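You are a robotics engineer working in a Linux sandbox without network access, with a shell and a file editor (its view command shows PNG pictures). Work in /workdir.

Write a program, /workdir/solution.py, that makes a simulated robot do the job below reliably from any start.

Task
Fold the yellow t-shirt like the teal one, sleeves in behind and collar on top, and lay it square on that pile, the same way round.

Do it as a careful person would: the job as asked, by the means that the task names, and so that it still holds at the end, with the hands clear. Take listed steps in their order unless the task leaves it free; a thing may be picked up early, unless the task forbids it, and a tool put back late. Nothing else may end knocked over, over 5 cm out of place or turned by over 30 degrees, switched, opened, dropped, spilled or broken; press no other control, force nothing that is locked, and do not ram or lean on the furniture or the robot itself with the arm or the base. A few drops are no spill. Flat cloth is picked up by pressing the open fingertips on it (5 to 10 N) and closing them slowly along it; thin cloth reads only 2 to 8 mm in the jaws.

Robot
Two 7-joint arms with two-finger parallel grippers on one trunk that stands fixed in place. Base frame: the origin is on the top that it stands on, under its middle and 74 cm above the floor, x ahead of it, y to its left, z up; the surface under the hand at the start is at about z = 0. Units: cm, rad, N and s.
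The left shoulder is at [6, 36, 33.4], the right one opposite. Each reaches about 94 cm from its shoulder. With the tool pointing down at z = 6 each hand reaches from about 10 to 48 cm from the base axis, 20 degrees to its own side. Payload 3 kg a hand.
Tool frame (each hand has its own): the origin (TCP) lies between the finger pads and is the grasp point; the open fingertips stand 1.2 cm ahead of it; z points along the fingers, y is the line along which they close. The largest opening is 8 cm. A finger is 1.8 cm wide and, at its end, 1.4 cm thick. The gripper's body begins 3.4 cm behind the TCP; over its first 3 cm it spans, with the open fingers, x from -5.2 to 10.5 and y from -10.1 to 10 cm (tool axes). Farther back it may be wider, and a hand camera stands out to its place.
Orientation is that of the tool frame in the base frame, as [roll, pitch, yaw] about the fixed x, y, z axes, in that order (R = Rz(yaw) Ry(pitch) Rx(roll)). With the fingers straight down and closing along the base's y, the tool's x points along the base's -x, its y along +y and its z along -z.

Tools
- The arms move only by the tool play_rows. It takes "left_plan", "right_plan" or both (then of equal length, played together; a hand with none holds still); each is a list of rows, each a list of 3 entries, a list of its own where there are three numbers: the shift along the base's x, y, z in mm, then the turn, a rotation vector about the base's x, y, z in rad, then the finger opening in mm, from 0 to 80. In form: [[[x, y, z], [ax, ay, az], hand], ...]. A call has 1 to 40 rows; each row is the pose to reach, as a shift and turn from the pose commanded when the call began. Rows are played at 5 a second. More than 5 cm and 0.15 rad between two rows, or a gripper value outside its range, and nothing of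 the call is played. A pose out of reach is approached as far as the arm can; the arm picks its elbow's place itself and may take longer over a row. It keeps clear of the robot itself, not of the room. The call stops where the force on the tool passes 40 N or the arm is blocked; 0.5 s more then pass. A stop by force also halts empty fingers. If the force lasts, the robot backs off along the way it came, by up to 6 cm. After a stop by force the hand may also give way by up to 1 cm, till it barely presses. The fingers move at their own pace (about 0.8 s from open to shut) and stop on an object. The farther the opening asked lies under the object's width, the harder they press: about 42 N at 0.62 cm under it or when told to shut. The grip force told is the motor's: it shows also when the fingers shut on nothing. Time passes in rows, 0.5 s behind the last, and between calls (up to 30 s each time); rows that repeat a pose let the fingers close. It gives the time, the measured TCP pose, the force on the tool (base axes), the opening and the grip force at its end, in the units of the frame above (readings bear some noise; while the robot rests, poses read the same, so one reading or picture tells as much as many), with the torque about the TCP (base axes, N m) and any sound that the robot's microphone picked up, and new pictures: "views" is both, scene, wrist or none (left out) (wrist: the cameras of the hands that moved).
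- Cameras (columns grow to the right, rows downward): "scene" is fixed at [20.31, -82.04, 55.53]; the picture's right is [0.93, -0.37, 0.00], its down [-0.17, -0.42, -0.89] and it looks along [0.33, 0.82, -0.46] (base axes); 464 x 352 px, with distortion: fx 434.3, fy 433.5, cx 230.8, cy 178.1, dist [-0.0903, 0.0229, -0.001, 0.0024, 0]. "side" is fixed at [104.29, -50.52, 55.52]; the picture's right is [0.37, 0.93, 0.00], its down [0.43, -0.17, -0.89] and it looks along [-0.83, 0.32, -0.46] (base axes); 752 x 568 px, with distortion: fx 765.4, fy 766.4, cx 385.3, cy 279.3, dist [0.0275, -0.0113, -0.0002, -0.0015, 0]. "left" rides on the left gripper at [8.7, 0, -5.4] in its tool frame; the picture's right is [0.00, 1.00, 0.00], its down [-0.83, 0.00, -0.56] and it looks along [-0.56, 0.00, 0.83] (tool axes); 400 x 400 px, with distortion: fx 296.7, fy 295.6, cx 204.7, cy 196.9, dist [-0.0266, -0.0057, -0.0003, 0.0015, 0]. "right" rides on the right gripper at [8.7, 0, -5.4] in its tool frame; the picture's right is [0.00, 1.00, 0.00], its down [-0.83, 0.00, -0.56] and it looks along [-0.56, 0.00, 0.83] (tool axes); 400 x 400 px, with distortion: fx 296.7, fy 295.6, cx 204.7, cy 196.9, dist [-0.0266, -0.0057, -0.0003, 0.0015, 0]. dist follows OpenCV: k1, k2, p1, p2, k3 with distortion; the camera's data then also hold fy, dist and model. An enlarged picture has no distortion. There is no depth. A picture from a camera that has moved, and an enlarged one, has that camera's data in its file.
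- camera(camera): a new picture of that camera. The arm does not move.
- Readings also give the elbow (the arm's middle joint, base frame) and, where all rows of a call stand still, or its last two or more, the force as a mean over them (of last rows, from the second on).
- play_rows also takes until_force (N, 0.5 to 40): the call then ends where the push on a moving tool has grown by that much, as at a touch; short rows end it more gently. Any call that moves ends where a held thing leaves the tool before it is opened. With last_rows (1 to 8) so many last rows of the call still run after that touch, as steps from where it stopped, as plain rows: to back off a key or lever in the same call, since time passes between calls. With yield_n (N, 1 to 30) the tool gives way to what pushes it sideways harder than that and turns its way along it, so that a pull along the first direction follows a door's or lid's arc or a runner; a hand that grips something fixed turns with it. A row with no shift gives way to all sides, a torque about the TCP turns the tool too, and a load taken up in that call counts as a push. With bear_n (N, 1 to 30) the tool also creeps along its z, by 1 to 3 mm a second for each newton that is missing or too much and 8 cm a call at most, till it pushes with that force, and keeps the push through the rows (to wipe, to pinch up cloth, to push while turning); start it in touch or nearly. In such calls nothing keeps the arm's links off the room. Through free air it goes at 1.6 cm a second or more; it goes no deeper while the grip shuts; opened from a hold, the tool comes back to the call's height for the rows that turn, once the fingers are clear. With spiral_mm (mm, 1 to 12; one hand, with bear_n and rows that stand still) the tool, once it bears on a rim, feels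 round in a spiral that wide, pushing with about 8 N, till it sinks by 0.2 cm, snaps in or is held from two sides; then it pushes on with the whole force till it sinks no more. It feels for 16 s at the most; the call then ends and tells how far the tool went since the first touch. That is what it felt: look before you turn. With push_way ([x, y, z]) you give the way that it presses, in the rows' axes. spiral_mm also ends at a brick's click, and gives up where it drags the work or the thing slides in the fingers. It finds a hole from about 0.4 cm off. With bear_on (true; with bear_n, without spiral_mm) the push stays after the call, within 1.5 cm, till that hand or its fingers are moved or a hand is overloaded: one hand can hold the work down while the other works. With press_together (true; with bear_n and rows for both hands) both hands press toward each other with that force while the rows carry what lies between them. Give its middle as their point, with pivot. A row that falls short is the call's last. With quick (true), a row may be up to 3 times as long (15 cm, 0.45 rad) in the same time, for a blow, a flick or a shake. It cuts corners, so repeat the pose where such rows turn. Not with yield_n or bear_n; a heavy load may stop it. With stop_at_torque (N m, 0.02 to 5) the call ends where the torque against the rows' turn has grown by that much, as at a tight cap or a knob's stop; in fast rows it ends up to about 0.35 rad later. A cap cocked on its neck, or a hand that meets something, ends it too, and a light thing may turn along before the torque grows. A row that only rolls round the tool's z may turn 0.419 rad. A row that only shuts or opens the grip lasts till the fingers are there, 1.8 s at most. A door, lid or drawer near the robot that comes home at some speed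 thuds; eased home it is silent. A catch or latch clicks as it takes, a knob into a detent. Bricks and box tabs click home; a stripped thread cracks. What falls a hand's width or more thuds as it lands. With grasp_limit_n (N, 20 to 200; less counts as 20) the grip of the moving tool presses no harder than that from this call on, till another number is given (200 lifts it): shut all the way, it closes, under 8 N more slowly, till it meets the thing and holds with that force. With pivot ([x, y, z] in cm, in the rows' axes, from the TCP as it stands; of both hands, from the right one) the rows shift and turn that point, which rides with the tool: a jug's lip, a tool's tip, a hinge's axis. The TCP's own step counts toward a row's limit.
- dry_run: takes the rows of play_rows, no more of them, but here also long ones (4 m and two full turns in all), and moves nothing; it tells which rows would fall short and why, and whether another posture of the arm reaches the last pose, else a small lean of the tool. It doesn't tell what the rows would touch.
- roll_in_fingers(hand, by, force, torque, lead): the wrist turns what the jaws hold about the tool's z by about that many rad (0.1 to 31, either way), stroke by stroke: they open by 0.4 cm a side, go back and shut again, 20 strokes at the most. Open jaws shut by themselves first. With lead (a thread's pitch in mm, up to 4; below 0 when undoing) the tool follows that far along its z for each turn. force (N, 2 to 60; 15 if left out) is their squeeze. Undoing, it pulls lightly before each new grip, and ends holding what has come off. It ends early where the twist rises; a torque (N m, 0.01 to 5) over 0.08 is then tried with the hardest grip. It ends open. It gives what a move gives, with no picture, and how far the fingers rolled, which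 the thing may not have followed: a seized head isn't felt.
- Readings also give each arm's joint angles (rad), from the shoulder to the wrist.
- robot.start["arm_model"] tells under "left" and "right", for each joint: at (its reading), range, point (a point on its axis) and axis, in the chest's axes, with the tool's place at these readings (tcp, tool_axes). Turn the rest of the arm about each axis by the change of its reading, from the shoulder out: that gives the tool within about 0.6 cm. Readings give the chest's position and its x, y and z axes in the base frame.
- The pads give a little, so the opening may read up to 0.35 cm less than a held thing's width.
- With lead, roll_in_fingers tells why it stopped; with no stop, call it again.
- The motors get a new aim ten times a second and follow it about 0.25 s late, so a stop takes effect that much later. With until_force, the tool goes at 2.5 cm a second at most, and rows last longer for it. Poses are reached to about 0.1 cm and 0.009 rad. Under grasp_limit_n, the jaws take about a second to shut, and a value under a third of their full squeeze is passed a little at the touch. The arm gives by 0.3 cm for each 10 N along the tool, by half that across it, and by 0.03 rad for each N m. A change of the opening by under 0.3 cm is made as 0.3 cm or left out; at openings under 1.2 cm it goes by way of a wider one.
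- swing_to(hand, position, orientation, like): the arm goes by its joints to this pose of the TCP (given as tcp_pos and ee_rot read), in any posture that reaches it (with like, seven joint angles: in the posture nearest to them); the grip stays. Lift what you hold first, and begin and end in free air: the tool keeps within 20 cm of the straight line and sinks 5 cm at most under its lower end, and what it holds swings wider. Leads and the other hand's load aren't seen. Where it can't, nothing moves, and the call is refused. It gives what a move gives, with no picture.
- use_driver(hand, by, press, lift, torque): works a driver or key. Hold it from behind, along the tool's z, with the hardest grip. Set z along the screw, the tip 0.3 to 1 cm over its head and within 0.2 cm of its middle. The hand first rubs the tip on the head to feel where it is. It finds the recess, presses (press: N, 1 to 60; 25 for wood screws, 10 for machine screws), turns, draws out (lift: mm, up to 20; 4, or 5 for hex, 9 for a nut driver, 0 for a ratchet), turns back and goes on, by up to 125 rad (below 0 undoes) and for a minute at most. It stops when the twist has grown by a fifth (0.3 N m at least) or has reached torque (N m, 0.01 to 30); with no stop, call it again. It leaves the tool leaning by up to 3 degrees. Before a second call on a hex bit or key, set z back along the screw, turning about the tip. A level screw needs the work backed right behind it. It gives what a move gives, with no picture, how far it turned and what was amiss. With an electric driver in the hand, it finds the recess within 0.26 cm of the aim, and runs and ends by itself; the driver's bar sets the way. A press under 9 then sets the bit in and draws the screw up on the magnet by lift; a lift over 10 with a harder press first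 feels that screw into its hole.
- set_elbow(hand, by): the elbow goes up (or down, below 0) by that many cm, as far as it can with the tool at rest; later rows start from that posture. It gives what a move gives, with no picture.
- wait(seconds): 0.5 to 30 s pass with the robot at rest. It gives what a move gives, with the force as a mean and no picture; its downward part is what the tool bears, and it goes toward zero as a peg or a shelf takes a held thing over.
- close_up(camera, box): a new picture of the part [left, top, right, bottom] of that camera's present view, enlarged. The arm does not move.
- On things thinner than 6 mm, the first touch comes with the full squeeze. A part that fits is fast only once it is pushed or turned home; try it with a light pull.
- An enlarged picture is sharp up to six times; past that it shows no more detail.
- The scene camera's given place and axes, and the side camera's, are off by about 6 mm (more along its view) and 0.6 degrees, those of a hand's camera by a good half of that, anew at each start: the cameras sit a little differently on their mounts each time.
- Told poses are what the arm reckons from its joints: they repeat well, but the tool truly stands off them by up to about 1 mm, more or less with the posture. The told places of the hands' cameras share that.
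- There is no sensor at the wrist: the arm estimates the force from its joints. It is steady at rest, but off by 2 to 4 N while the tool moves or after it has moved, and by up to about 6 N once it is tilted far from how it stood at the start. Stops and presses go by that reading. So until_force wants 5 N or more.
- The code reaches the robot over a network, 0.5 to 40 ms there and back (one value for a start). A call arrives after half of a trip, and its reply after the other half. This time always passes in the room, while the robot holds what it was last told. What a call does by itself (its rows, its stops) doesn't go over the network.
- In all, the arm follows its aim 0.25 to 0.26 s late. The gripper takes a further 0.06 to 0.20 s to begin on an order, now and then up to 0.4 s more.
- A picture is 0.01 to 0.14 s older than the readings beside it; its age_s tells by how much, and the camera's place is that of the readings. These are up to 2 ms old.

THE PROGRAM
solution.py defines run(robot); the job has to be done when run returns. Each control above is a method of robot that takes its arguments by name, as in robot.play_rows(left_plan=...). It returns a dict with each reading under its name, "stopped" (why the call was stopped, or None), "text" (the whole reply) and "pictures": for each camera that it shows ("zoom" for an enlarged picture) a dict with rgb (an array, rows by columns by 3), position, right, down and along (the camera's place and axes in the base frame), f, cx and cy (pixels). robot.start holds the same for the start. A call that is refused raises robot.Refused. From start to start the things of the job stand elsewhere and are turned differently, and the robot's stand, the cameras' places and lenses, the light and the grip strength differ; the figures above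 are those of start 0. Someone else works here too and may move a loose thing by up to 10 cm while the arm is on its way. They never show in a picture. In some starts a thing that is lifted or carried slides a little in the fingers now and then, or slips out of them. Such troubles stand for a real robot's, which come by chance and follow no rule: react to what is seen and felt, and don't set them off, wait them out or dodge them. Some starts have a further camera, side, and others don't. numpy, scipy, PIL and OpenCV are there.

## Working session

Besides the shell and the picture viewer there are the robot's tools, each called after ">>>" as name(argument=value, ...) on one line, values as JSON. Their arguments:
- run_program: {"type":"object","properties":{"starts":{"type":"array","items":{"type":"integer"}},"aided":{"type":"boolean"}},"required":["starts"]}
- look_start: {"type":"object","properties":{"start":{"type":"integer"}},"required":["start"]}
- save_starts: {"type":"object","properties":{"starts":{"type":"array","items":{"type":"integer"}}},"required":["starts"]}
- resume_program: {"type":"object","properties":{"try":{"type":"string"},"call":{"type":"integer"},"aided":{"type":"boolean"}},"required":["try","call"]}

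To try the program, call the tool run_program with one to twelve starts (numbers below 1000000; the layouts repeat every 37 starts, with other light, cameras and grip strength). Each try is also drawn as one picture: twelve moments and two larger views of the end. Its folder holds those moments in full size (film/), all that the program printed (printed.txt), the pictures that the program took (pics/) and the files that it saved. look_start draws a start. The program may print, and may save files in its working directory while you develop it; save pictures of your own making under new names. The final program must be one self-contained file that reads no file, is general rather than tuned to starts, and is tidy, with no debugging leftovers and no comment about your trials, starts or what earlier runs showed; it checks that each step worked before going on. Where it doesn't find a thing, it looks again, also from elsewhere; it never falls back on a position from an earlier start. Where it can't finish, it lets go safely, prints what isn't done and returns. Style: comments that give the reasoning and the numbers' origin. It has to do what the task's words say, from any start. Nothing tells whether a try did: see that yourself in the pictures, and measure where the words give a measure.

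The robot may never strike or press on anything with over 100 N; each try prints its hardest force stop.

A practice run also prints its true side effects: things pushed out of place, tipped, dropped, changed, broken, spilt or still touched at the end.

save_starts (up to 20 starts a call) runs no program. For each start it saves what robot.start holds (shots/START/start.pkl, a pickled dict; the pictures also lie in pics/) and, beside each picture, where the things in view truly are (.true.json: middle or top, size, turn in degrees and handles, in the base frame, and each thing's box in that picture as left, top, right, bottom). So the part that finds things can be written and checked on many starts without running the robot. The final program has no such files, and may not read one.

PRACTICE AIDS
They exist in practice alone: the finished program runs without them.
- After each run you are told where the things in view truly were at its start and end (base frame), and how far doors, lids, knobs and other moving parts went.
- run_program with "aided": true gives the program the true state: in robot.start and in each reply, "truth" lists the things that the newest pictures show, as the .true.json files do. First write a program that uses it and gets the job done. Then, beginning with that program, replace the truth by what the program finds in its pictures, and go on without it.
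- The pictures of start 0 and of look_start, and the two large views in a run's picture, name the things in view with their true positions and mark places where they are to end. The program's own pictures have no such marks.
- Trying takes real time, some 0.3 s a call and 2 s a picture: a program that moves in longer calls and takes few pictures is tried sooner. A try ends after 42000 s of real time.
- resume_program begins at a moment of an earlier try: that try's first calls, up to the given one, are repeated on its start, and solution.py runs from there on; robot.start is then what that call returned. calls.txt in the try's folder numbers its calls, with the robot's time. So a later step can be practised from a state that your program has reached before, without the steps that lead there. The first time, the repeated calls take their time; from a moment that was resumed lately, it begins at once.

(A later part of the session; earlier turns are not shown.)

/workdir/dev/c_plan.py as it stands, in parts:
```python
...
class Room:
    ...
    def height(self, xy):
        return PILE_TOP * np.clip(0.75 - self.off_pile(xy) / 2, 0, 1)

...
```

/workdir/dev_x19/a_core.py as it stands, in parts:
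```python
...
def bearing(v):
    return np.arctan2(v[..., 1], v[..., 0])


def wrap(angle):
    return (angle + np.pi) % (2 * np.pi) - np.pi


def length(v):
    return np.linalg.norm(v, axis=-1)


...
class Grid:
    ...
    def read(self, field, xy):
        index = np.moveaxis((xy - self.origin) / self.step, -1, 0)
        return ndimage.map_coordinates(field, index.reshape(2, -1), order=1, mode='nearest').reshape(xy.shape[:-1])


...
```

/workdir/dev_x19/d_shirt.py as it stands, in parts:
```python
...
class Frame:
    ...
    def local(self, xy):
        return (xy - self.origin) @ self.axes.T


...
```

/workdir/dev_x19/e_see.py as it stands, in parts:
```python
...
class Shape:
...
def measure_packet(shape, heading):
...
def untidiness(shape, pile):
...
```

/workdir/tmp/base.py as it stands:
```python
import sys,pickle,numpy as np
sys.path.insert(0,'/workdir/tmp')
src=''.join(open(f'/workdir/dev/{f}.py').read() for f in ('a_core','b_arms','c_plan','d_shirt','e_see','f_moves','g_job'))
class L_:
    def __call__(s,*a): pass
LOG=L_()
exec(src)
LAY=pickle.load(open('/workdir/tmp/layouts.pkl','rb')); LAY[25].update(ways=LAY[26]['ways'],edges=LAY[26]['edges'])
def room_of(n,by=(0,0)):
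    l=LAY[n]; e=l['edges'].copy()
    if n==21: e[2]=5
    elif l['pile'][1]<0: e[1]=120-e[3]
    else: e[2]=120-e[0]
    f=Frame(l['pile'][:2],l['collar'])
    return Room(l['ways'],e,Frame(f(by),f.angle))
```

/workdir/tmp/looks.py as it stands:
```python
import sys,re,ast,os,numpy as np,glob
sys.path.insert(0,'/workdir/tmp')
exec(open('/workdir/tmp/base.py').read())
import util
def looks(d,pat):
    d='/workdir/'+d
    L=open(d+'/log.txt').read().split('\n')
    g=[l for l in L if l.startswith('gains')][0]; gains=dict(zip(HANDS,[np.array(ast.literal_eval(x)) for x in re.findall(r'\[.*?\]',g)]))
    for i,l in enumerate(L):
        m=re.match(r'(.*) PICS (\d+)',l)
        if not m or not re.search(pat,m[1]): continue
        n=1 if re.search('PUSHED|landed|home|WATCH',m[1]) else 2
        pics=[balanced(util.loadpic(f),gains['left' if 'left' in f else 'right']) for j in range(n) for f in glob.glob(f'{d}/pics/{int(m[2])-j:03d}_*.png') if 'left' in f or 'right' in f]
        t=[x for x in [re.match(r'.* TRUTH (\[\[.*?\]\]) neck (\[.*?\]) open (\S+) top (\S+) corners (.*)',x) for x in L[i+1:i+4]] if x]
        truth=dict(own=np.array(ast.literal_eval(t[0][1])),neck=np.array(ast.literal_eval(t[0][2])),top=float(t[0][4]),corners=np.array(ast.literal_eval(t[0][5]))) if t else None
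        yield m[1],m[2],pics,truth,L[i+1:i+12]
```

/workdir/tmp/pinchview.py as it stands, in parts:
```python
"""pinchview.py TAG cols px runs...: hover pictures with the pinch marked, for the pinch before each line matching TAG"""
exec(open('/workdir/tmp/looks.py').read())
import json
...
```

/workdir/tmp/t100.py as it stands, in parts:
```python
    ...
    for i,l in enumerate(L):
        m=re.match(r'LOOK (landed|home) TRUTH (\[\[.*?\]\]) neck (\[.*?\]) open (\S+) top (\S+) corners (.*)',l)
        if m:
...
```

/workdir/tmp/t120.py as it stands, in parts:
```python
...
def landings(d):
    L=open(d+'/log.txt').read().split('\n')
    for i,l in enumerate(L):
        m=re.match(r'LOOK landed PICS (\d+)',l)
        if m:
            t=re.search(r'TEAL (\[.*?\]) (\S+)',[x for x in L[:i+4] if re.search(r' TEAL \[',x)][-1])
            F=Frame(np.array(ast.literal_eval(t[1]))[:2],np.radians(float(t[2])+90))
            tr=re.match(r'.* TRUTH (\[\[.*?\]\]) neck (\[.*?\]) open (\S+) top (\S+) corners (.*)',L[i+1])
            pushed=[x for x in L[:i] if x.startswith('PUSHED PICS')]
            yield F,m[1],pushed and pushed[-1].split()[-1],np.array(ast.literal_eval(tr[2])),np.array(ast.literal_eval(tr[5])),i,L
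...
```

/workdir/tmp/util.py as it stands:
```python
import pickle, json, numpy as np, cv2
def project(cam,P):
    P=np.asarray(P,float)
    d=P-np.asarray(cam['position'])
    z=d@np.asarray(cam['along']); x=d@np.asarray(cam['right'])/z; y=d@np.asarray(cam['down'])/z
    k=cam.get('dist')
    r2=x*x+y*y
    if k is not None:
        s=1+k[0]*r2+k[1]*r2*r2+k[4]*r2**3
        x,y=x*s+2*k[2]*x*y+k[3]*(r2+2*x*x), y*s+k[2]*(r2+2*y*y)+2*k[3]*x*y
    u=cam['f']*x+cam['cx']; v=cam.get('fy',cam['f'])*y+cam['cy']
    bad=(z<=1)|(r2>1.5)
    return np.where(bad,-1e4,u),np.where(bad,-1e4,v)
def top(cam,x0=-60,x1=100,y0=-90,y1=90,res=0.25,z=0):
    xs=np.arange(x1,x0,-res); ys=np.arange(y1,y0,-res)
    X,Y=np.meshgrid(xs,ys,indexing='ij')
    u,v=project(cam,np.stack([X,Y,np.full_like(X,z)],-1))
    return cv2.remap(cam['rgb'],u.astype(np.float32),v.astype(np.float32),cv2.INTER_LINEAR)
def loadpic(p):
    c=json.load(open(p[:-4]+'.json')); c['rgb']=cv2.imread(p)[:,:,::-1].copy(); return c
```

```bash
cd /workdir
cat > tmp/t104.py <<'EOF'
exec(open('/workdir/tmp/looks.py').read())
OUT=[]
LOG=lambda *a:OUT.append(a) if a[0].startswith('LANDED') else None
for d in sys.argv[1:]:
    L=open('/workdir/'+d+'/log.txt').read()
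    for tag,num,pics,t,after in looks(d,'LOOK (landed|home)'):
        pre=L[:L.index(f'{tag} PICS {num}')]+'\n'.join(after[:3])
        m=re.findall(r' TEAL (\[.*?\]) (\S+)',pre)[-1]
        pile=Frame(np.array(ast.literal_eval(m[0]))[:2],np.radians(float(m[1])+90))
        room=Room(None,None,pile)
        print(d[-7:],tag,num,'truth',pile.local(t['corners'][:,:2]).round(1).tolist() if t else None, t and t['top'])
        for z in (lambda xy:room.height(xy)+2.0,5.3,5.7):
            shape=Shape(pics,pile.origin,z)
            u=untidiness(shape,pile); a=OUT[-1]
            fr,span=measure_packet(shape,pile.angle)
            print('      %.2f'%u,'own',a[1].round(1).ravel(),'whole',a[3].round(1).ravel(),'size',a[7].round(1),'jut %.1f'%a[9],'ang %.1f'%np.degrees(wrap(fr.angle-pile.angle)),'span',span.round(1))
EOF
python tmp/t104.py runs/030_* runs/031_* 2>&1 | cut -c1-190
```

```text
tart222 LOOK landed 144 truth [[9.0, -11.1], [5.3, 9.7], [-11.3, 4.5], [-6.4, -14.3]] 8.1
      1.56 own [-11.9 -15.3   8.7  10.2] whole [-11.2 -14.4   8.8  10.6] size [20.6 25.5] jut 1.4 ang 12.7 span [19.1 23.9]
      1.11 own [-11.  -14.2   8.7  10.4] whole [-11.2 -14.4   8.8  10.6] size [19.8 24.6] jut 1.4 ang 11.1 span [18.4 23. ]
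      1.05 own [-10.9 -14.1   8.6  10.3] whole [-11.2 -14.4   8.8  10.6] size [19.5 24.4] jut 1.3 ang 11.0 span [18.2 22.9]
tart223 LOOK landed 171 truth [[8.7, -10.1], [8.7, 9.5], [-10.6, 7.5], [-7.1, -10.7]] 7.6
      0.95 own [-11.4 -10.4   9.9  10.3] whole [-10.7 -10.9   9.8  10.7] size [21.3 20.8] jut 0.9 ang 4.0 span [21.5 20.7]
      0.63 own [-10.5 -10.7   9.6  10.6] whole [-10.7 -10.9   9.8  10.7] size [20.1 21.3] jut 0.7 ang 2.3 span [20.3 21.2]
      0.73 own [-10.4 -10.6   9.5  10.5] whole [-10.7 -10.9   9.8  10.7] size [19.9 21.1] jut 0.5 ang 2.5 span [20.1 20.9]
tart223 LOOK landed 331 truth [[6.1, -11.7], [9.7, 6.5], [-9.0, 9.6], [-8.7, -9.9]] 8.1
      1.00 own [ -9.3 -13.    9.6  10. ] whole [ -9.4 -12.2   9.6  10.4] size [18.9 23. ] jut 1.5 ang -3.7 span [19.1 22.3]
      0.93 own [ -9.3 -12.    9.4  10.2] whole [ -9.4 -12.2   9.6  10.4] size [18.7 22.2] jut 1.4 ang -4.5 span [18.9 21.3]
      0.93 own [ -9.2 -11.9   9.4  10.1] whole [ -9.4 -12.2   9.6  10.4] size [18.6 22. ] jut 1.4 ang -4.2 span [18.7 21.2]
tart223 LOOK home 343 truth [[6.1, -11.7], [9.7, 6.5], [-9.0, 9.6], [-8.6, -10.0]] 8.1
      1.18 own [-10.1 -14.4   9.4   9.6] whole [ -9.8 -13.3   9.5  10. ] size [19.5 24. ] jut 1.5 ang -2.7 span [19.9 23.5]
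      1.07 own [ -9.6 -13.2   9.4   9.8] whole [ -9.8 -13.3   9.5  10. ] size [19. 23.] jut 1.6 ang -4.2 span [19.2 22.1]
      1.00 own [ -9.6 -13.    9.3   9.7] whole [ -9.8 -13.3   9.5  10. ] size [18.9 22.7] jut 1.5 ang -3.8 span [19.1 22. ]
tart223 LOOK home 353 truth [[6.1, -11.7], [9.8, 6.5], [-8.9, 9.6], [-8.6, -9.9]] 8.1
      1.22 own [ -9.1 -14.5  10.5   9.3] whole [ -9.3 -13.6  10.    9.7] size [19.5 23.8] jut 1.6 ang -4.3 span [19.8 23. ]
      1.03 own [ -9.2 -13.4   9.9   9.6] whole [ -9.3 -13.6  10.    9.7] size [19.1 23. ] jut 1.5 ang -4.4 span [19.4 22.2]
      0.98 own [ -9.1 -13.2   9.8   9.5] whole [ -9.3 -13.6  10.    9.7] size [18.9 22.7] jut 1.5 ang -4.0 span [19.  21.9]
tart225 LOOK landed 140 truth [[9.0, -10.6], [8.6, 10.6], [-7.8, 9.1], [-6.2, -10.6]] 7.9
      0.76 own [ -7.5 -10.8  10.4  10.8] whole [ -7.9 -11.1  10.   11.1] size [17.9 21.5] jut 0.6 ang 2.2 span [17.9 22. ]
      0.69 own [ -7.7 -10.9   9.9  11. ] whole [ -7.9 -11.1  10.   11.1] size [17.6 22. ] jut 0.6 ang 2.3 span [17.5 22.5]
      0.73 own [ -7.6 -10.8   9.7  10.9] whole [ -7.9 -11.1  10.   11.1] size [17.3 21.7] jut 0.5 ang 2.1 span [17.3 22.1]
tart225 LOOK home 151 truth [[9.2, -10.5], [8.4, 10.7], [-7.8, 9.0], [-6.0, -10.6]] 7.8
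      0.87 own [ -7.3 -10.9  10.9  10.6] whole [ -7.6 -11.2  10.2  11. ] size [18.1 21.5] jut 0.6 ang 3.1 span [18.  21.9]
      0.80 own [ -7.5 -11.1  10.1  10.8] whole [ -7.6 -11.2  10.2  11. ] size [17.6 21.9] jut 0.7 ang 3.3 span [17.4 22.4]
      0.80 own [ -7.4 -11.    9.9  10.7] whole [ -7.6 -11.2  10.2  11. ] size [17.4 21.8] jut 0.7 ang 3.2 span [17.2 22.2]
tart227 LOOK landed 198 truth [[8.2, -11.5], [3.4, 9.5], [-11.6, 4.8], [-7.9, -11.4]] 8.6
      0.98 own [-11.9 -13.2   8.   10.1] whole [-11.1 -12.3   8.3  10.5] size [19.9 23.3] jut 1.1 ang 14.4 span [19.4 24.2]
      0.86 own [-11.  -12.2   8.2  10.3] whole [-11.1 -12.3   8.3  10.5] size [19.2 22.5] jut 1.3 ang 9.4 span [18.9 23.2]
      0.96 own [-10.9 -12.    8.1  10.3] whole [-11.1 -12.3   8.3  10.5] size [19.  22.4] jut 1.4 ang 9.5 span [18.7 23.1]
tart229 LOOK landed 152 truth [[9.5, -9.8], [8.1, 12.2], [-10.0, 7.9], [-5.8, -11.7]] 7.9
      1.03 own [-10.1 -11.6  10.7  13.8] whole [ -9.8 -11.6  10.2  13. ] size [20.8 25.5] jut 1.1 ang 5.9 span [20.8 24.6]
      0.65 own [ -9.7 -11.4  10.   12.8] whole [ -9.8 -11.6  10.2  13. ] size [19.7 24.2] jut 1.0 ang 5.6 span [19.8 23.4]
      0.55 own [ -9.6 -11.3   9.9  12.7] whole [ -9.8 -11.6  10.2  13. ] size [19.5 24. ] jut 0.8 ang 5.7 span [19.5 23.2]
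tart229 LOOK home 163 truth [[9.4, -9.8], [8.0, 12.2], [-10.0, 8.1], [-5.8, -11.6]] 7.9
      1.03 own [ -9.5 -11.7  11.3  13.7] whole [ -9.6 -11.7  10.6  12.9] size [20.8 25.5] jut 1.1 ang 5.8 span [20.9 24.5]
      0.62 own [ -9.4 -11.5  10.4  12.7] whole [ -9.6 -11.7  10.6  12.9] size [19.8 24.2] jut 0.9 ang 5.5 span [19.7 23.5]
      0.56 own [ -9.4 -11.3  10.2  12.5] whole [ -9.6 -11.7  10.6  12.9] size [19.6 23.9] jut 0.8 ang 5.5 span [19.7 23.4]
tart234 LOOK landed 133 truth [[9.3, -9.9], [7.8, 11.9], [-8.5, 8.9], [-7.6, -10.5]] 7.9
      1.17 own [-11.1 -10.8   8.   12.6] whole [-10.4 -11.2   8.2  12. ] size [19.  23.4] jut 1.8 ang 6.3 span [18.9 22.7]
      0.67 own [-10.2 -11.    8.1  11.9] whole [-10.4 -11.2   8.2  12. ] size [18.4 22.9] jut 1.0 ang 3.8 span [18.4 22.3]
      0.59 own [-10.2 -10.8   8.   11.7] whole [-10.4 -11.2   8.2  12. ] size [18.2 22.5] jut 0.8 ang 3.6 span [18.2 22.2]
tart234 LOOK home 144 truth [[9.3, -9.8], [7.7, 12.1], [-8.6, 8.9], [-7.6, -10.4]] 7.9
      0.86 own [-11.  -10.4   8.2  13.1] whole [-10.3 -10.8   8.6  12.3] size [19.2 23.6] jut 1.3 ang 5.8 span [19.2 22.9]
      0.59 own [-10.3 -10.6   8.4  12.2] whole [-10.3 -10.8   8.6  12.3] size [18.7 22.8] jut 0.9 ang 4.0 span [18.6 22.4]
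      0.59 own [-10.1 -10.6   8.3  12.1] whole [-10.3 -10.8   8.6  12.3] size [18.5 22.7] jut 0.9 ang 3.7 span [18.4 22.2]
tart239 LOOK landed 141 truth [[8.8, -11.1], [7.2, 10.6], [-10.5, 6.8], [-7.6, -11.6]] 7.5
      0.72 own [-10.9 -12.9   9.2  10.8] whole [-10.2 -12.1   9.4  11.3] size [20.1 23.7] jut 1.1 ang 5.4 span [19.9 23.4]
      0.63 own [-10.1 -11.9   9.2  11. ] whole [-10.2 -12.1   9.4  11.3] size [19.3 23. ] jut 1.0 ang 4.0 span [19.2 23. ]
      0.59 own [ -9.9 -11.8   9.1  10.9] whole [-10.2 -12.1   9.4  11.3] size [19.1 22.8] jut 0.9 ang 3.9 span [19.  22.7]
tart239 LOOK home 152 truth [[8.8, -11.0], [7.2, 10.7], [-10.5, 6.9], [-7.6, -11.7]] 7.5
      0.73 own [-11.1 -13.3   9.3  10.5] whole [-10.3 -12.5   9.5  10.9] size [20.4 23.8] jut 0.8 ang 6.4 span [20.2 23.8]
      0.62 own [-10.1 -12.3   9.3  10.7] whole [-10.3 -12.5   9.5  10.9] size [19.4 23.1] jut 0.9 ang 4.6 span [19.3 23.1]
      0.67 own [-10.  -12.2   9.2  10.6] whole [-10.3 -12.5   9.5  10.9] size [19.3 22.8] jut 1.0 ang 4.6 span [19.2 22.9]
tart242 LOOK landed 153 truth [[8.0, -11.0], [7.0, 10.3], [-9.6, 7.9], [-7.6, -11.6]] 8.0
      1.07 own [-10.5 -13.    8.1  11.9] whole [-10.  -12.3   8.4  11.7] size [18.6 25. ] jut 1.6 ang 4.9 span [18.6 24.9]
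      0.46 own [ -9.9 -12.1   8.3  11.4] whole [-10.  -12.3   8.4  11.7] size [18.2 23.5] jut 0.6 ang 3.9 span [18.2 23.3]
      0.50 own [ -9.8 -12.    8.2  11.4] whole [-10.  -12.3   8.4  11.7] size [18.  23.3] jut 0.6 ang 3.8 span [18.  23.2]
tart243 LOOK landed 472 truth [[11.1, -9.4], [12.1, 17.9], [-8.7, 11.0], [-8.2, -16.6]] 8.3
      3.77 own [ -8.5 -15.7  17.   16.6] whole [ -8.8 -14.7  16.   15.5] size [25.5 32.3] jut 2.5 ang -12.8 span [25.7 36. ]
      2.80 own [ -8.7 -14.5  15.7  15.4] whole [ -8.8 -14.7  16.   15.5] size [24.5 29.9] jut 2.2 ang -5.6 span [24.3 31.8]
      2.67 own [ -8.6 -14.3  15.6  15.2] whole [ -8.8 -14.7  16.   15.5] size [24.2 29.6] jut 1.9 ang -5.8 span [24.2 31.4]
tart250 LOOK landed 133 truth [[8.1, -10.4], [8.6, 9.2], [-8.8, 10.2], [-9.2, -11.1]] 7.5
      0.61 own [-10.3 -13.    8.4  10.6] whole [-10.  -12.2   8.8  11. ] size [18.7 23.6] jut 0.3 ang 0.3 span [18.9 23.7]
      0.33 own [ -9.8 -12.    8.6  10.8] whole [-10.  -12.2   8.8  11. ] size [18.4 22.8] jut 0.4 ang -0.7 span [18.5 23. ]
      0.35 own [ -9.7 -11.9   8.6  10.7] whole [-10.  -12.2   8.8  11. ] size [18.3 22.6] jut 0.3 ang -0.3 span [18.4 22.8]
tart250 LOOK home 144 truth [[8.1, -10.4], [8.6, 9.3], [-8.8, 10.2], [-9.2, -11.1]] 7.5
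      0.68 own [-11.  -13.2   8.5  10.4] whole [-10.3 -12.4   8.9  10.9] size [19.4 23.6] jut 0.6 ang -0.0 span [19.5 23.7]
      0.31 own [-10.2 -12.2   8.7  10.7] whole [-10.3 -12.4   8.9  10.9] size [18.8 22.8] jut 0.4 ang -1.1 span [18.9 23.3]
      0.36 own [-10.  -12.1   8.5  10.6] whole [-10.3 -12.4   8.9  10.9] size [18.6 22.7] jut 0.5 ang -1.1 span [18.7 23. ]
tart260 LOOK landed 160 truth [[9.6, -9.8], [9.9, 10.0], [-10.6, 9.7], [-7.8, -11.5]] 8.0
      1.56 own [-11.4 -12.8  11.4  12.4] whole [-10.7 -12.1  10.6  11.9] size [22.8 25.2] jut 1.6 ang 7.0 span [22.6 24.5]
      0.85 own [-10.5 -11.9  10.5  11.7] whole [-10.7 -12.1  10.6  11.9] size [21.  23.6] jut 0.8 ang 3.7 span [20.9 23.4]
      0.77 own [-10.4 -11.7  10.4  11.5] whole [-10.7 -12.1  10.6  11.9] size [20.8 23.2] jut 0.7 ang 3.6 span [20.7 23.1]
tart265 LOOK landed 147 truth [[8.1, -10.2], [6.1, 11.6], [-9.0, 8.6], [-6.6, -11.8]] 7.9
      1.45 own [ -9.7 -13.4   8.2  13.1] whole [ -9.6 -12.6   8.5  12.3] size [17.9 26.5] jut 1.6 ang 5.8 span [17.4 26.4]
      0.63 own [ -9.5 -12.4   8.4  12.1] whole [ -9.6 -12.6   8.5  12.3] size [17.9 24.5] jut 0.7 ang 6.0 span [17.4 24.2]
      0.54 own [ -9.4 -12.3   8.3  11.9] whole [ -9.6 -12.6   8.5  12.3] size [17.7 24.2] jut 0.5 ang 6.1 span [17.2 24.1]
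tart267 LOOK landed 251 truth [[7.6, -9.7], [7.0, 12.6], [-12.4, 9.7], [-8.2, -10.6]] 7.7
      1.01 own [-12.  -10.2   8.8  13.7] whole [-11.2 -10.6   9.   12.8] size [20.8 23.9] jut 1.1 ang 6.0 span [20.6 24.4]
      0.71 own [-11.1 -10.4   9.   12.6] whole [-11.2 -10.6   9.   12.8] size [20.1 23. ] jut 1.1 ang 4.1 span [20.  23.3]
      0.65 own [-11.  -10.3   8.9  12.5] whole [-11.2 -10.6   9.   12.8] size [19.9 22.8] jut 1.0 ang 4.1 span [19.8 23.2]
tart267 LOOK home 263 truth [[7.9, -9.6], [6.9, 12.7], [-12.3, 9.3], [-8.1, -10.6]] 7.7
      0.90 own [-11.7 -10.5   8.5  13.4] whole [-11.  -10.8   8.8  12.6] size [20.2 23.8] jut 1.0 ang 5.4 span [20.2 24.2]
      0.55 own [-10.8 -10.7   8.7  12.4] whole [-11.  -10.8   8.8  12.6] size [19.5 23. ] jut 0.8 ang 3.5 span [19.4 23.3]
      0.63 own [-10.7 -10.6   8.6  12.3] whole [-11.  -10.8   8.8  12.6] size [19.3 22.9] jut 0.9 ang 3.3 span [19.4 23. ]
tart269 LOOK landed 149 truth [[8.4, -10.7], [6.2, 10.4], [-10.1, 9.7], [-7.5, -11.0]] 7.6
      0.70 own [ -9.4 -12.3   8.7  11.9] whole [ -9.5 -11.9   9.   11.6] size [18.1 24.2] jut 1.0 ang 4.1 span [18.2 24.3]
      0.64 own [ -9.4 -11.7   8.8  11.3] whole [ -9.5 -11.9   9.   11.6] size [18.2 23. ] jut 1.0 ang 2.7 span [18.4 23.1]
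      0.54 own [ -9.3 -11.6   8.8  11.2] whole [ -9.5 -11.9   9.   11.6] size [18.  22.8] jut 0.8 ang 2.5 span [18.1 22.9]
tart269 LOOK home 160 truth [[8.5, -10.6], [6.1, 10.4], [-10.3, 9.6], [-7.4, -11.2]] 7.6
      0.77 own [-11.4 -12.5   7.6  12.3] whole [-10.7 -11.9   7.9  11.7] size [18.9 24.8] jut 0.8 ang 7.1 span [18.9 24.1]
      0.67 own [-10.6 -11.8   7.8  11.6] whole [-10.7 -11.9   7.9  11.7] size [18.3 23.4] jut 0.8 ang 4.1 span [18.3 23.2]
      0.71 own [-10.4 -11.6   7.7  11.4] whole [-10.7 -11.9   7.9  11.7] size [18.1 23. ] jut 0.8 ang 3.9 span [18.1 23. ]
tart275 LOOK landed 177 truth [[9.2, -9.8], [10.3, 7.7], [-8.5, 7.7], [-7.3, -10.2]] 8.5
      0.67 own [ -8.5 -11.   11.1  10.6] whole [ -8.8 -11.3  10.4  10.9] size [19.6 21.6] jut 0.9 ang -0.9 span [19.7 22. ]
      0.65 own [ -8.7 -11.2  10.3  10.8] whole [ -8.8 -11.3  10.4  10.9] size [19. 22.] jut 1.0 ang 1.0 span [19.1 22.2]
      0.72 own [ -8.5 -11.1  10.2  10.7] whole [ -8.8 -11.3  10.4  10.9] size [18.7 21.8] jut 1.1 ang 1.1 span [18.9 22. ]
tart275 LOOK home 188 truth [[9.0, -10.0], [10.5, 7.5], [-8.4, 7.8], [-7.4, -10.1]] 8.5
      0.72 own [ -8.6 -10.9  11.   10.6] whole [ -8.9 -11.2  10.2  11. ] size [19.6 21.4] jut 1.1 ang -1.3 span [19.7 21.9]
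      0.73 own [ -8.8 -11.   10.1  10.8] whole [ -8.9 -11.2  10.2  11. ] size [18.9 21.9] jut 1.1 ang 1.0 span [19.1 22.1]
      0.68 own [ -8.7 -11.   10.1  10.7] whole [ -8.9 -11.2  10.2  11. ] size [18.8 21.7] jut 1.0 ang 0.8 span [18.9 21.9]
tart280 LOOK landed 227 truth [[9.0, -10.4], [12.2, 10.0], [-7.3, 10.5], [-6.8, -11.0]] 7.6
      1.15 own [ -8.8 -13.1  12.1  12.7] whole [ -9.1 -12.3  11.3  12. ] size [20.9 25.8] jut 1.0 ang -4.4 span [20.8 26.5]
      0.70 own [ -9.1 -12.1  11.1  11.8] whole [ -9.1 -12.3  11.3  12. ] size [20.2 23.9] jut 1.0 ang -1.1 span [20.4 24.4]
      0.78 own [ -8.9 -12.1  11.1  11.8] whole [ -9.1 -12.3  11.3  12. ] size [20.  23.8] jut 1.2 ang -1.0 span [20.2 24.4]
tart282 LOOK landed 180 truth [[9.2, -11.0], [10.9, 9.4], [-7.9, 10.3], [-7.2, -10.8]] 7.6
      1.27 own [ -8.1 -13.2  11.7  12.8] whole [ -8.4 -12.5  11.1  12.1] size [19.8 26.1] jut 0.9 ang -1.5 span [19.9 26.6]
      0.58 own [ -8.3 -12.3  10.9  11.9] whole [ -8.4 -12.5  11.1  12.1] size [19.2 24.2] jut 0.5 ang -0.5 span [19.3 24.6]
      0.53 own [ -8.2 -12.1  10.8  11.8] whole [ -8.4 -12.5  11.1  12.1] size [19.  23.9] jut 0.5 ang -0.5 span [19.1 24.1]
tart293 LOOK landed 183 truth [[9.9, -10.0], [9.9, 11.1], [-9.4, 10.7], [-7.4, -11.2]] 7.4
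      1.11 own [ -8.8 -11.8  12.2  13.5] whole [ -9.1 -11.7  11.5  12.6] size [21.  25.3] jut 0.8 ang 1.1 span [21.3 25.6]
      0.76 own [ -9.  -11.5  11.3  12.4] whole [ -9.1 -11.7  11.5  12.6] size [20.3 23.9] jut 0.7 ang 1.0 span [20.5 24.2]
      0.68 own [ -8.9 -11.4  11.2  12.3] whole [ -9.1 -11.7  11.5  12.6] size [20.  23.7] jut 0.7 ang 1.1 span [20.2 24. ]
tart309 LOOK landed 159 truth [[9.0, -10.9], [10.2, 9.2], [-7.4, 10.3], [-7.9, -10.3]] 7.4
      0.80 own [ -7.4 -11.2  11.4  11.1] whole [ -7.7 -11.4  10.7  11.4] size [18.8 22.4] jut 0.9 ang -0.4 span [19.  22.7]
      0.73 own [ -7.6 -11.3  10.6  11.2] whole [ -7.7 -11.4  10.7  11.4] size [18.2 22.5] jut 0.5 ang -0.3 span [18.4 22.6]
      0.77 own [ -7.5 -11.1  10.5  11.2] whole [ -7.7 -11.4  10.7  11.4] size [18.  22.3] jut 0.6 ang -0.0 span [18.1 22.5]
tart309 LOOK home 170 truth [[9.2, -10.9], [10.2, 9.3], [-7.4, 10.3], [-7.8, -10.4]] 7.4
      0.83 own [ -7.4 -11.6  11.4  11. ] whole [ -7.7 -11.6  10.7  11.4] size [18.8 22.6] jut 0.8 ang 0.2 span [18.9 22.9]
      0.76 own [ -7.5 -11.4  10.6  11.2] whole [ -7.7 -11.6  10.7  11.4] size [18.1 22.6] jut 0.6 ang 0.0 span [18.2 22.7]
      0.79 own [ -7.5 -11.3  10.5  11. ] whole [ -7.7 -11.6  10.7  11.4] size [17.9 22.3] jut 0.4 ang -0.1 span [18.1 22.4]
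```

```bash
cd /workdir; python tmp/t120.py runs/030_* runs/031_* | cut -c1-120
```

```text
runs/030_start222 est [-0.  -0.3] 0.8 [6.5 5.7 4.5 5.9] 4.3
runs/030_start223 est [0.1 0.3] 0.7 [6.3 4.2 4.  6.4] 5.0
runs/030_start223 est [-0.4 -0. ] 0.9 [8.1 5.1 5.  6.2] 4.3
runs/030_start225 est [-0.4 -8.7] 2.6 [6.1 4.5 5.2 6.1] 4.3
runs/030_start227 est [-0.  -0.1] 0.7 [5.4 5.8 4.2 5.9] 4.3
runs/030_start229 est [0.5 0.2] 1.8 [6.6 5.6 4.2 5.9] 4.3
runs/030_start234 est [-0.   0.6] 0.9 [6.4 5.1 5.3 5.3] 4.3
runs/030_start239 est [ 0.  -0.4] 0.6 [5.8 5.4 4.1 6.6] 4.3
runs/030_start242 est [-0.  -0.4] 1.4 [6.2 5.3 4.1 6.9] 4.3
runs/030_start243 est [0.4 0. ] 1.5 [5.  0.4 4.9 0.2] 0.8
runs/030_start250 est [-0.  -0.1] 1.2 [5.  4.2 4.5 6.5] 4.3
runs/031_start260 est [-0.  -0.2] 1.1 [5.3 4.1 4.8 5.9] 4.3
runs/031_start265 est [-0.1 -0.1] 0.9 [4.7 5.9 4.6 7. ] 4.3
runs/031_start267 est [-0.4 -0.2] -0.1 [5.8 4.4 2.9 6.2] 4.0
runs/031_start269 est [ 0.4 -0.4] 0.7 [5.9 5.2 4.2 6.6] 4.3
runs/031_start275 est [0.4 0.3] 1.1 [5.6 4.7 6.2 6.7] 4.7
runs/031_start280 est [ 0.1 -0.3] 2.7 [7.  3.1 4.8 5.4] 4.3
runs/031_start282 est [ 0.4 -0.1] 0.2 [6.6 4.2 5.8 6.1] 4.3
runs/031_start293 est [0.6 0. ] 1.0 [4.9 4.9 5.2 7. ] 3.4
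runs/031_start309 est [ 0.5 -0.1] 1.4 [6.7 4.3 5.1 6. ] 4.3
```

View /workdir/tmp/a.png

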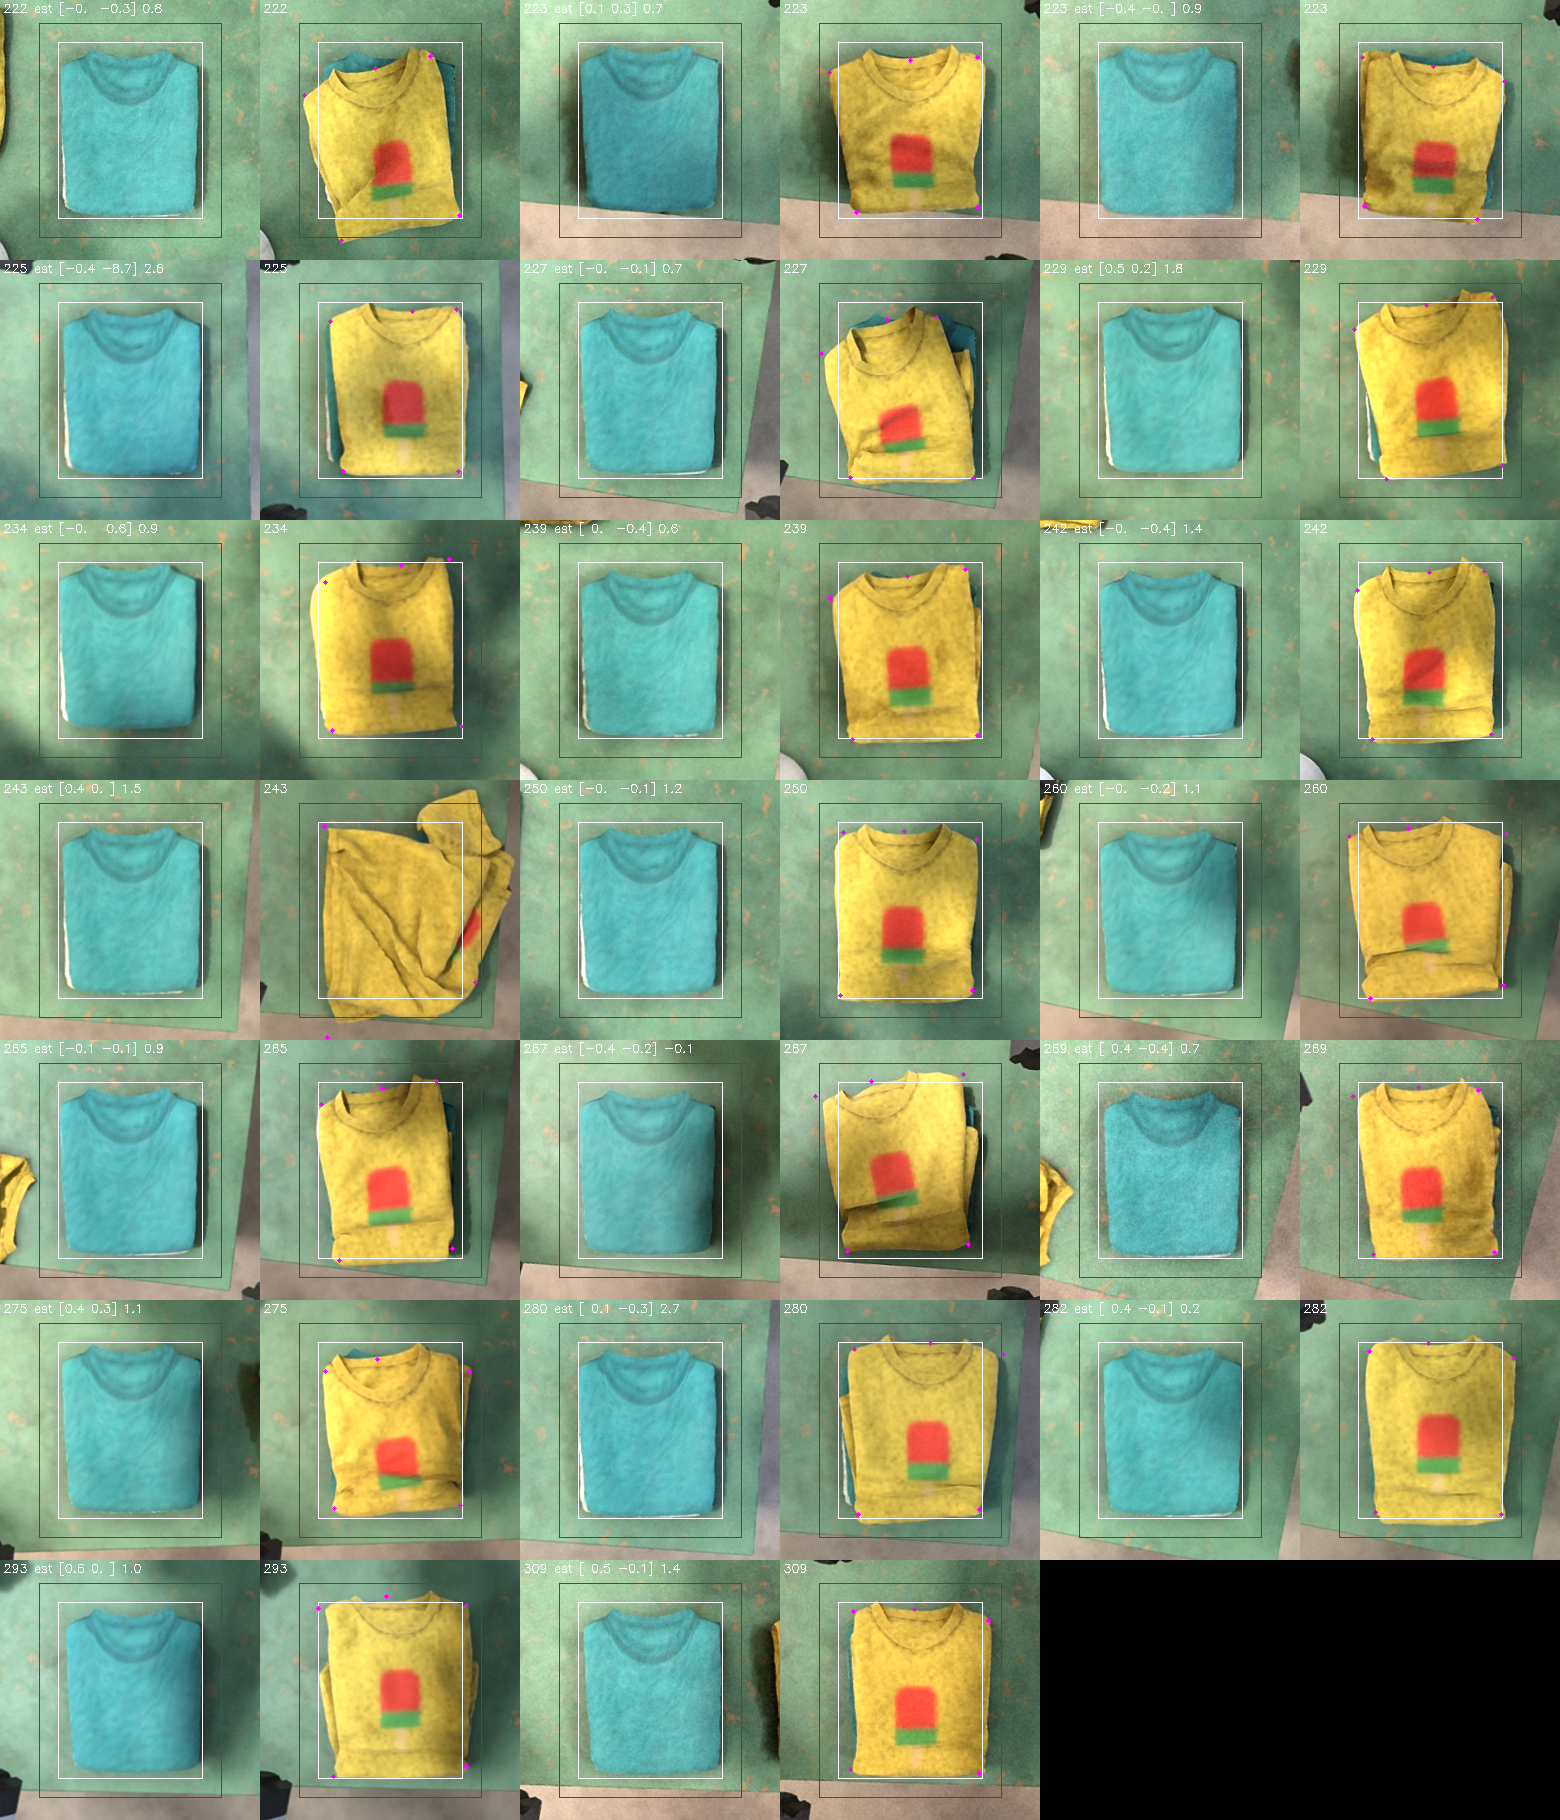

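```bash
cd /workdir; cat > tmp/t123.py <<'EOF'
import sys,re,ast,numpy as np
sys.path.insert(0,'/workdir/tmp')
from base import *
from t120 import landings
for d in sys.argv[1:]:
    for F,num,pnum,neck,corners,i,L in landings(d):
        side=[x for x in L[:i] if x.startswith('SIDE berth')][-1]
        pk=[x for x in L[:i] if x.startswith('LOOK packet TRUTH')][-1]
        tr=re.match(r'.* TRUTH (\[\[.*?\]\]) neck (\[.*?\]) open (\S+) top (\S+) corners (.*)',pk)
        def desc(own,neck,c):
            own=np.array(own)[:,:2]; c=np.array(c)[:,:2]; neck=np.array(neck)[:2]
            o=np.argsort(length(c-neck)); top=c[o[:2]]; bot=c[o[2:]]
            h=bearing(top.mean(0)-bot.mean(0)); G=Frame(bot.mean(0),h)
            top=top[np.argsort(G.local(top)[:,0])]; bot=bot[np.argsort(G.local(bot)[:,0])]
            return h,np.degrees(bearing(G.local(top[1])-G.local(top[0]))),np.degrees(bearing(G.local(bot[1])-G.local(bot[0]))),G.local(neck),G
        h,a,b,n,G=desc(*(ast.literal_eval(tr[k]) for k in (1,2,5)))
        h2,a2,b2,n2,G2=desc(np.zeros((4,2)),neck,corners)
        print(d[-7:],side.split()[-5],'before: top %.0f bot %.0f neck'%(a,b),n.round(1),'| after: head %.0f top %.0f bot %.0f neck'%(np.degrees(wrap(h2-F.angle)),a2,b2),n2.round(1),'botmid',F.local(G2.origin).round(1),'neck',F.local(neck[:2]).round(1),'pile',F.origin.round(),round(np.degrees(wrap(F.angle))),'turn %.0f'%np.degrees(wrap(F.angle-h)))
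EOF
python tmp/t123.py runs/030_* runs/031_*
```

```text
tart222 1 before: top -7 bot 4 neck [-1.9 20.7] | after: head 12 top 5 bot -0 neck [ 1.2 21. ] botmid [  1.3 -12.7] neck [-1.9  8.1] pile [ 37. -36.] 51 turn -178
tart223 -1 before: top 5 bot -5 neck [ 1.1 18.5] | after: head 5 top 1 bot -3 neck [ 0.9 19.4] botmid [  0.8 -10.4] neck [-0.1  9.1] pile [37. -2.] 140 turn 176
tart223 -1 before: top -1 bot 0 neck [ 0.8 18.7] | after: head -5 top -4 bot -2 neck [ 0.  19.2] botmid [ -1.3 -10.8] neck [0.4 8.3] pile [40. -0.] 140 turn 174
tart225 1 before: top -5 bot 2 neck [-2.3 19.6] | after: head 3 top 3 bot -3 neck [ 2.5 20.8] botmid [  1.4 -10.6] neck [ 2.9 10.3] pile [ 43. -44.] 44 turn 172
tart227 1 before: top -7 bot 1 neck [-2.1 20.8] | after: head 13 top 4 bot -13 neck [ 1.5 20.9] botmid [  0.2 -11.4] neck [-3.   9.3] pile [61. 34.] 144 turn 102
tart229 1 before: top -3 bot -0 neck [-0.7 21.6] | after: head 8 top 6 bot -1 neck [ 0.6 21.9] botmid [  1.8 -10.7] neck [-0.5 11.1] pile [ 41. -35.] 43 turn 173
tart234 1 before: top -9 bot -2 neck [-1.3 20.5] | after: head 3 top 7 bot -2 neck [ 1.9 21.2] botmid [  0.8 -10.2] neck [ 1.4 11.1] pile [ 42. -41.] 47 turn -101
tart239 1 before: top -0 bot 1 neck [-0.8 19.8] | after: head 6 top 6 bot -4 neck [ 1.3 21.1] botmid [  0.6 -11.4] neck [-0.4  9.7] pile [ 37. -30.] 56 turn -86
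tart242 1 before: top -8 bot 4 neck [-2.3 21.2] | after: head 4 top 4 bot -2 neck [ 1.2 21.5] botmid [  0.2 -11.3] neck [-0.2 10.3] pile [ 37. -31.] 54 turn -85
tart243 1 before: top -9 bot -0 neck [-2.2 22.4] | after: head -71 top -21 bot -18 neck [-1.6 27.9] botmid [-8.4 -2.8] neck [17.4  8. ] pile [48. 27.] -176 turn -145
tart250 1 before: top 1 bot -1 neck [ 0.2 20.8] | after: head -1 top -2 bot 4 neck [-0.7 21.1] botmid [ -0.6 -10.8] neck [-0.8 10.3] pile [ 40. -35.] 54 turn -180
tart260 -1 before: top 3 bot 2 neck [ 0.6 20.8] | after: head 3 top -2 bot 2 neck [-2.5 21.5] botmid [  0.9 -10.6] neck [-2.9 10.7] pile [50. 18.] 147 turn 19
tart265 1 before: top -5 bot -1 neck [-0.2 21.6] | after: head 6 top 5 bot 0 neck [ 0.4 21.7] botmid [  0.7 -11. ] neck [-1.1 10.7] pile [61. 34.] 142 turn 100
tart267 -1 before: top 1 bot 0 neck [ 0.8 20.4] | after: head 6 top 2 bot -3 neck [-2.3 22.1] botmid [ -0.3 -10.1] neck [-5.1 11.6] pile [36.  0.] 139 turn 174
tart269 1 before: top -4 bot 4 neck [-1.  20.8] | after: head 7 top -4 bot -6 neck [ 0.5 21.9] botmid [  0.5 -10.9] neck [-1.5 10.9] pile [58. 36.] 150 turn 111
tart275 -1 before: top 7 bot -1 neck [ 2. 19.] | after: head 0 top -0 bot 1 neck [-2.6 19.3] botmid [  0.9 -10. ] neck [-1.7  9.3] pile [36.  3.] 133 turn 168
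tart280 1 before: top -4 bot 2 neck [-0.9 21.2] | after: head -4 top 2 bot 6 neck [ 0.1 22. ] botmid [  1.1 -10.7] neck [ 2.6 11.3] pile [48. 27.] -176 turn 120
tart282 -1 before: top -1 bot -0 neck [ 1.4 21.4] | after: head -1 top -2 bot 0 neck [-1.8 22.2] botmid [  1.  -10.9] neck [-0.3 11.4] pile [51. 19.] 146 turn 17
tart293 -1 before: top 7 bot 1 neck [ 1.6 22.4] | after: head 3 top -2 bot 1 neck [-0.8 22.9] botmid [  1.3 -10.6] neck [-0.6 12.2] pile [32.  4.] 136 turn 172
tart309 -1 before: top -1 bot 3 neck [ 0.7 20. ] | after: head -2 top -1 bot 0 neck [-0.9 21.2] botmid [  0.6 -10.6] neck [ 0.5 10.6] pile [38.  2.] 137 turn 176
```

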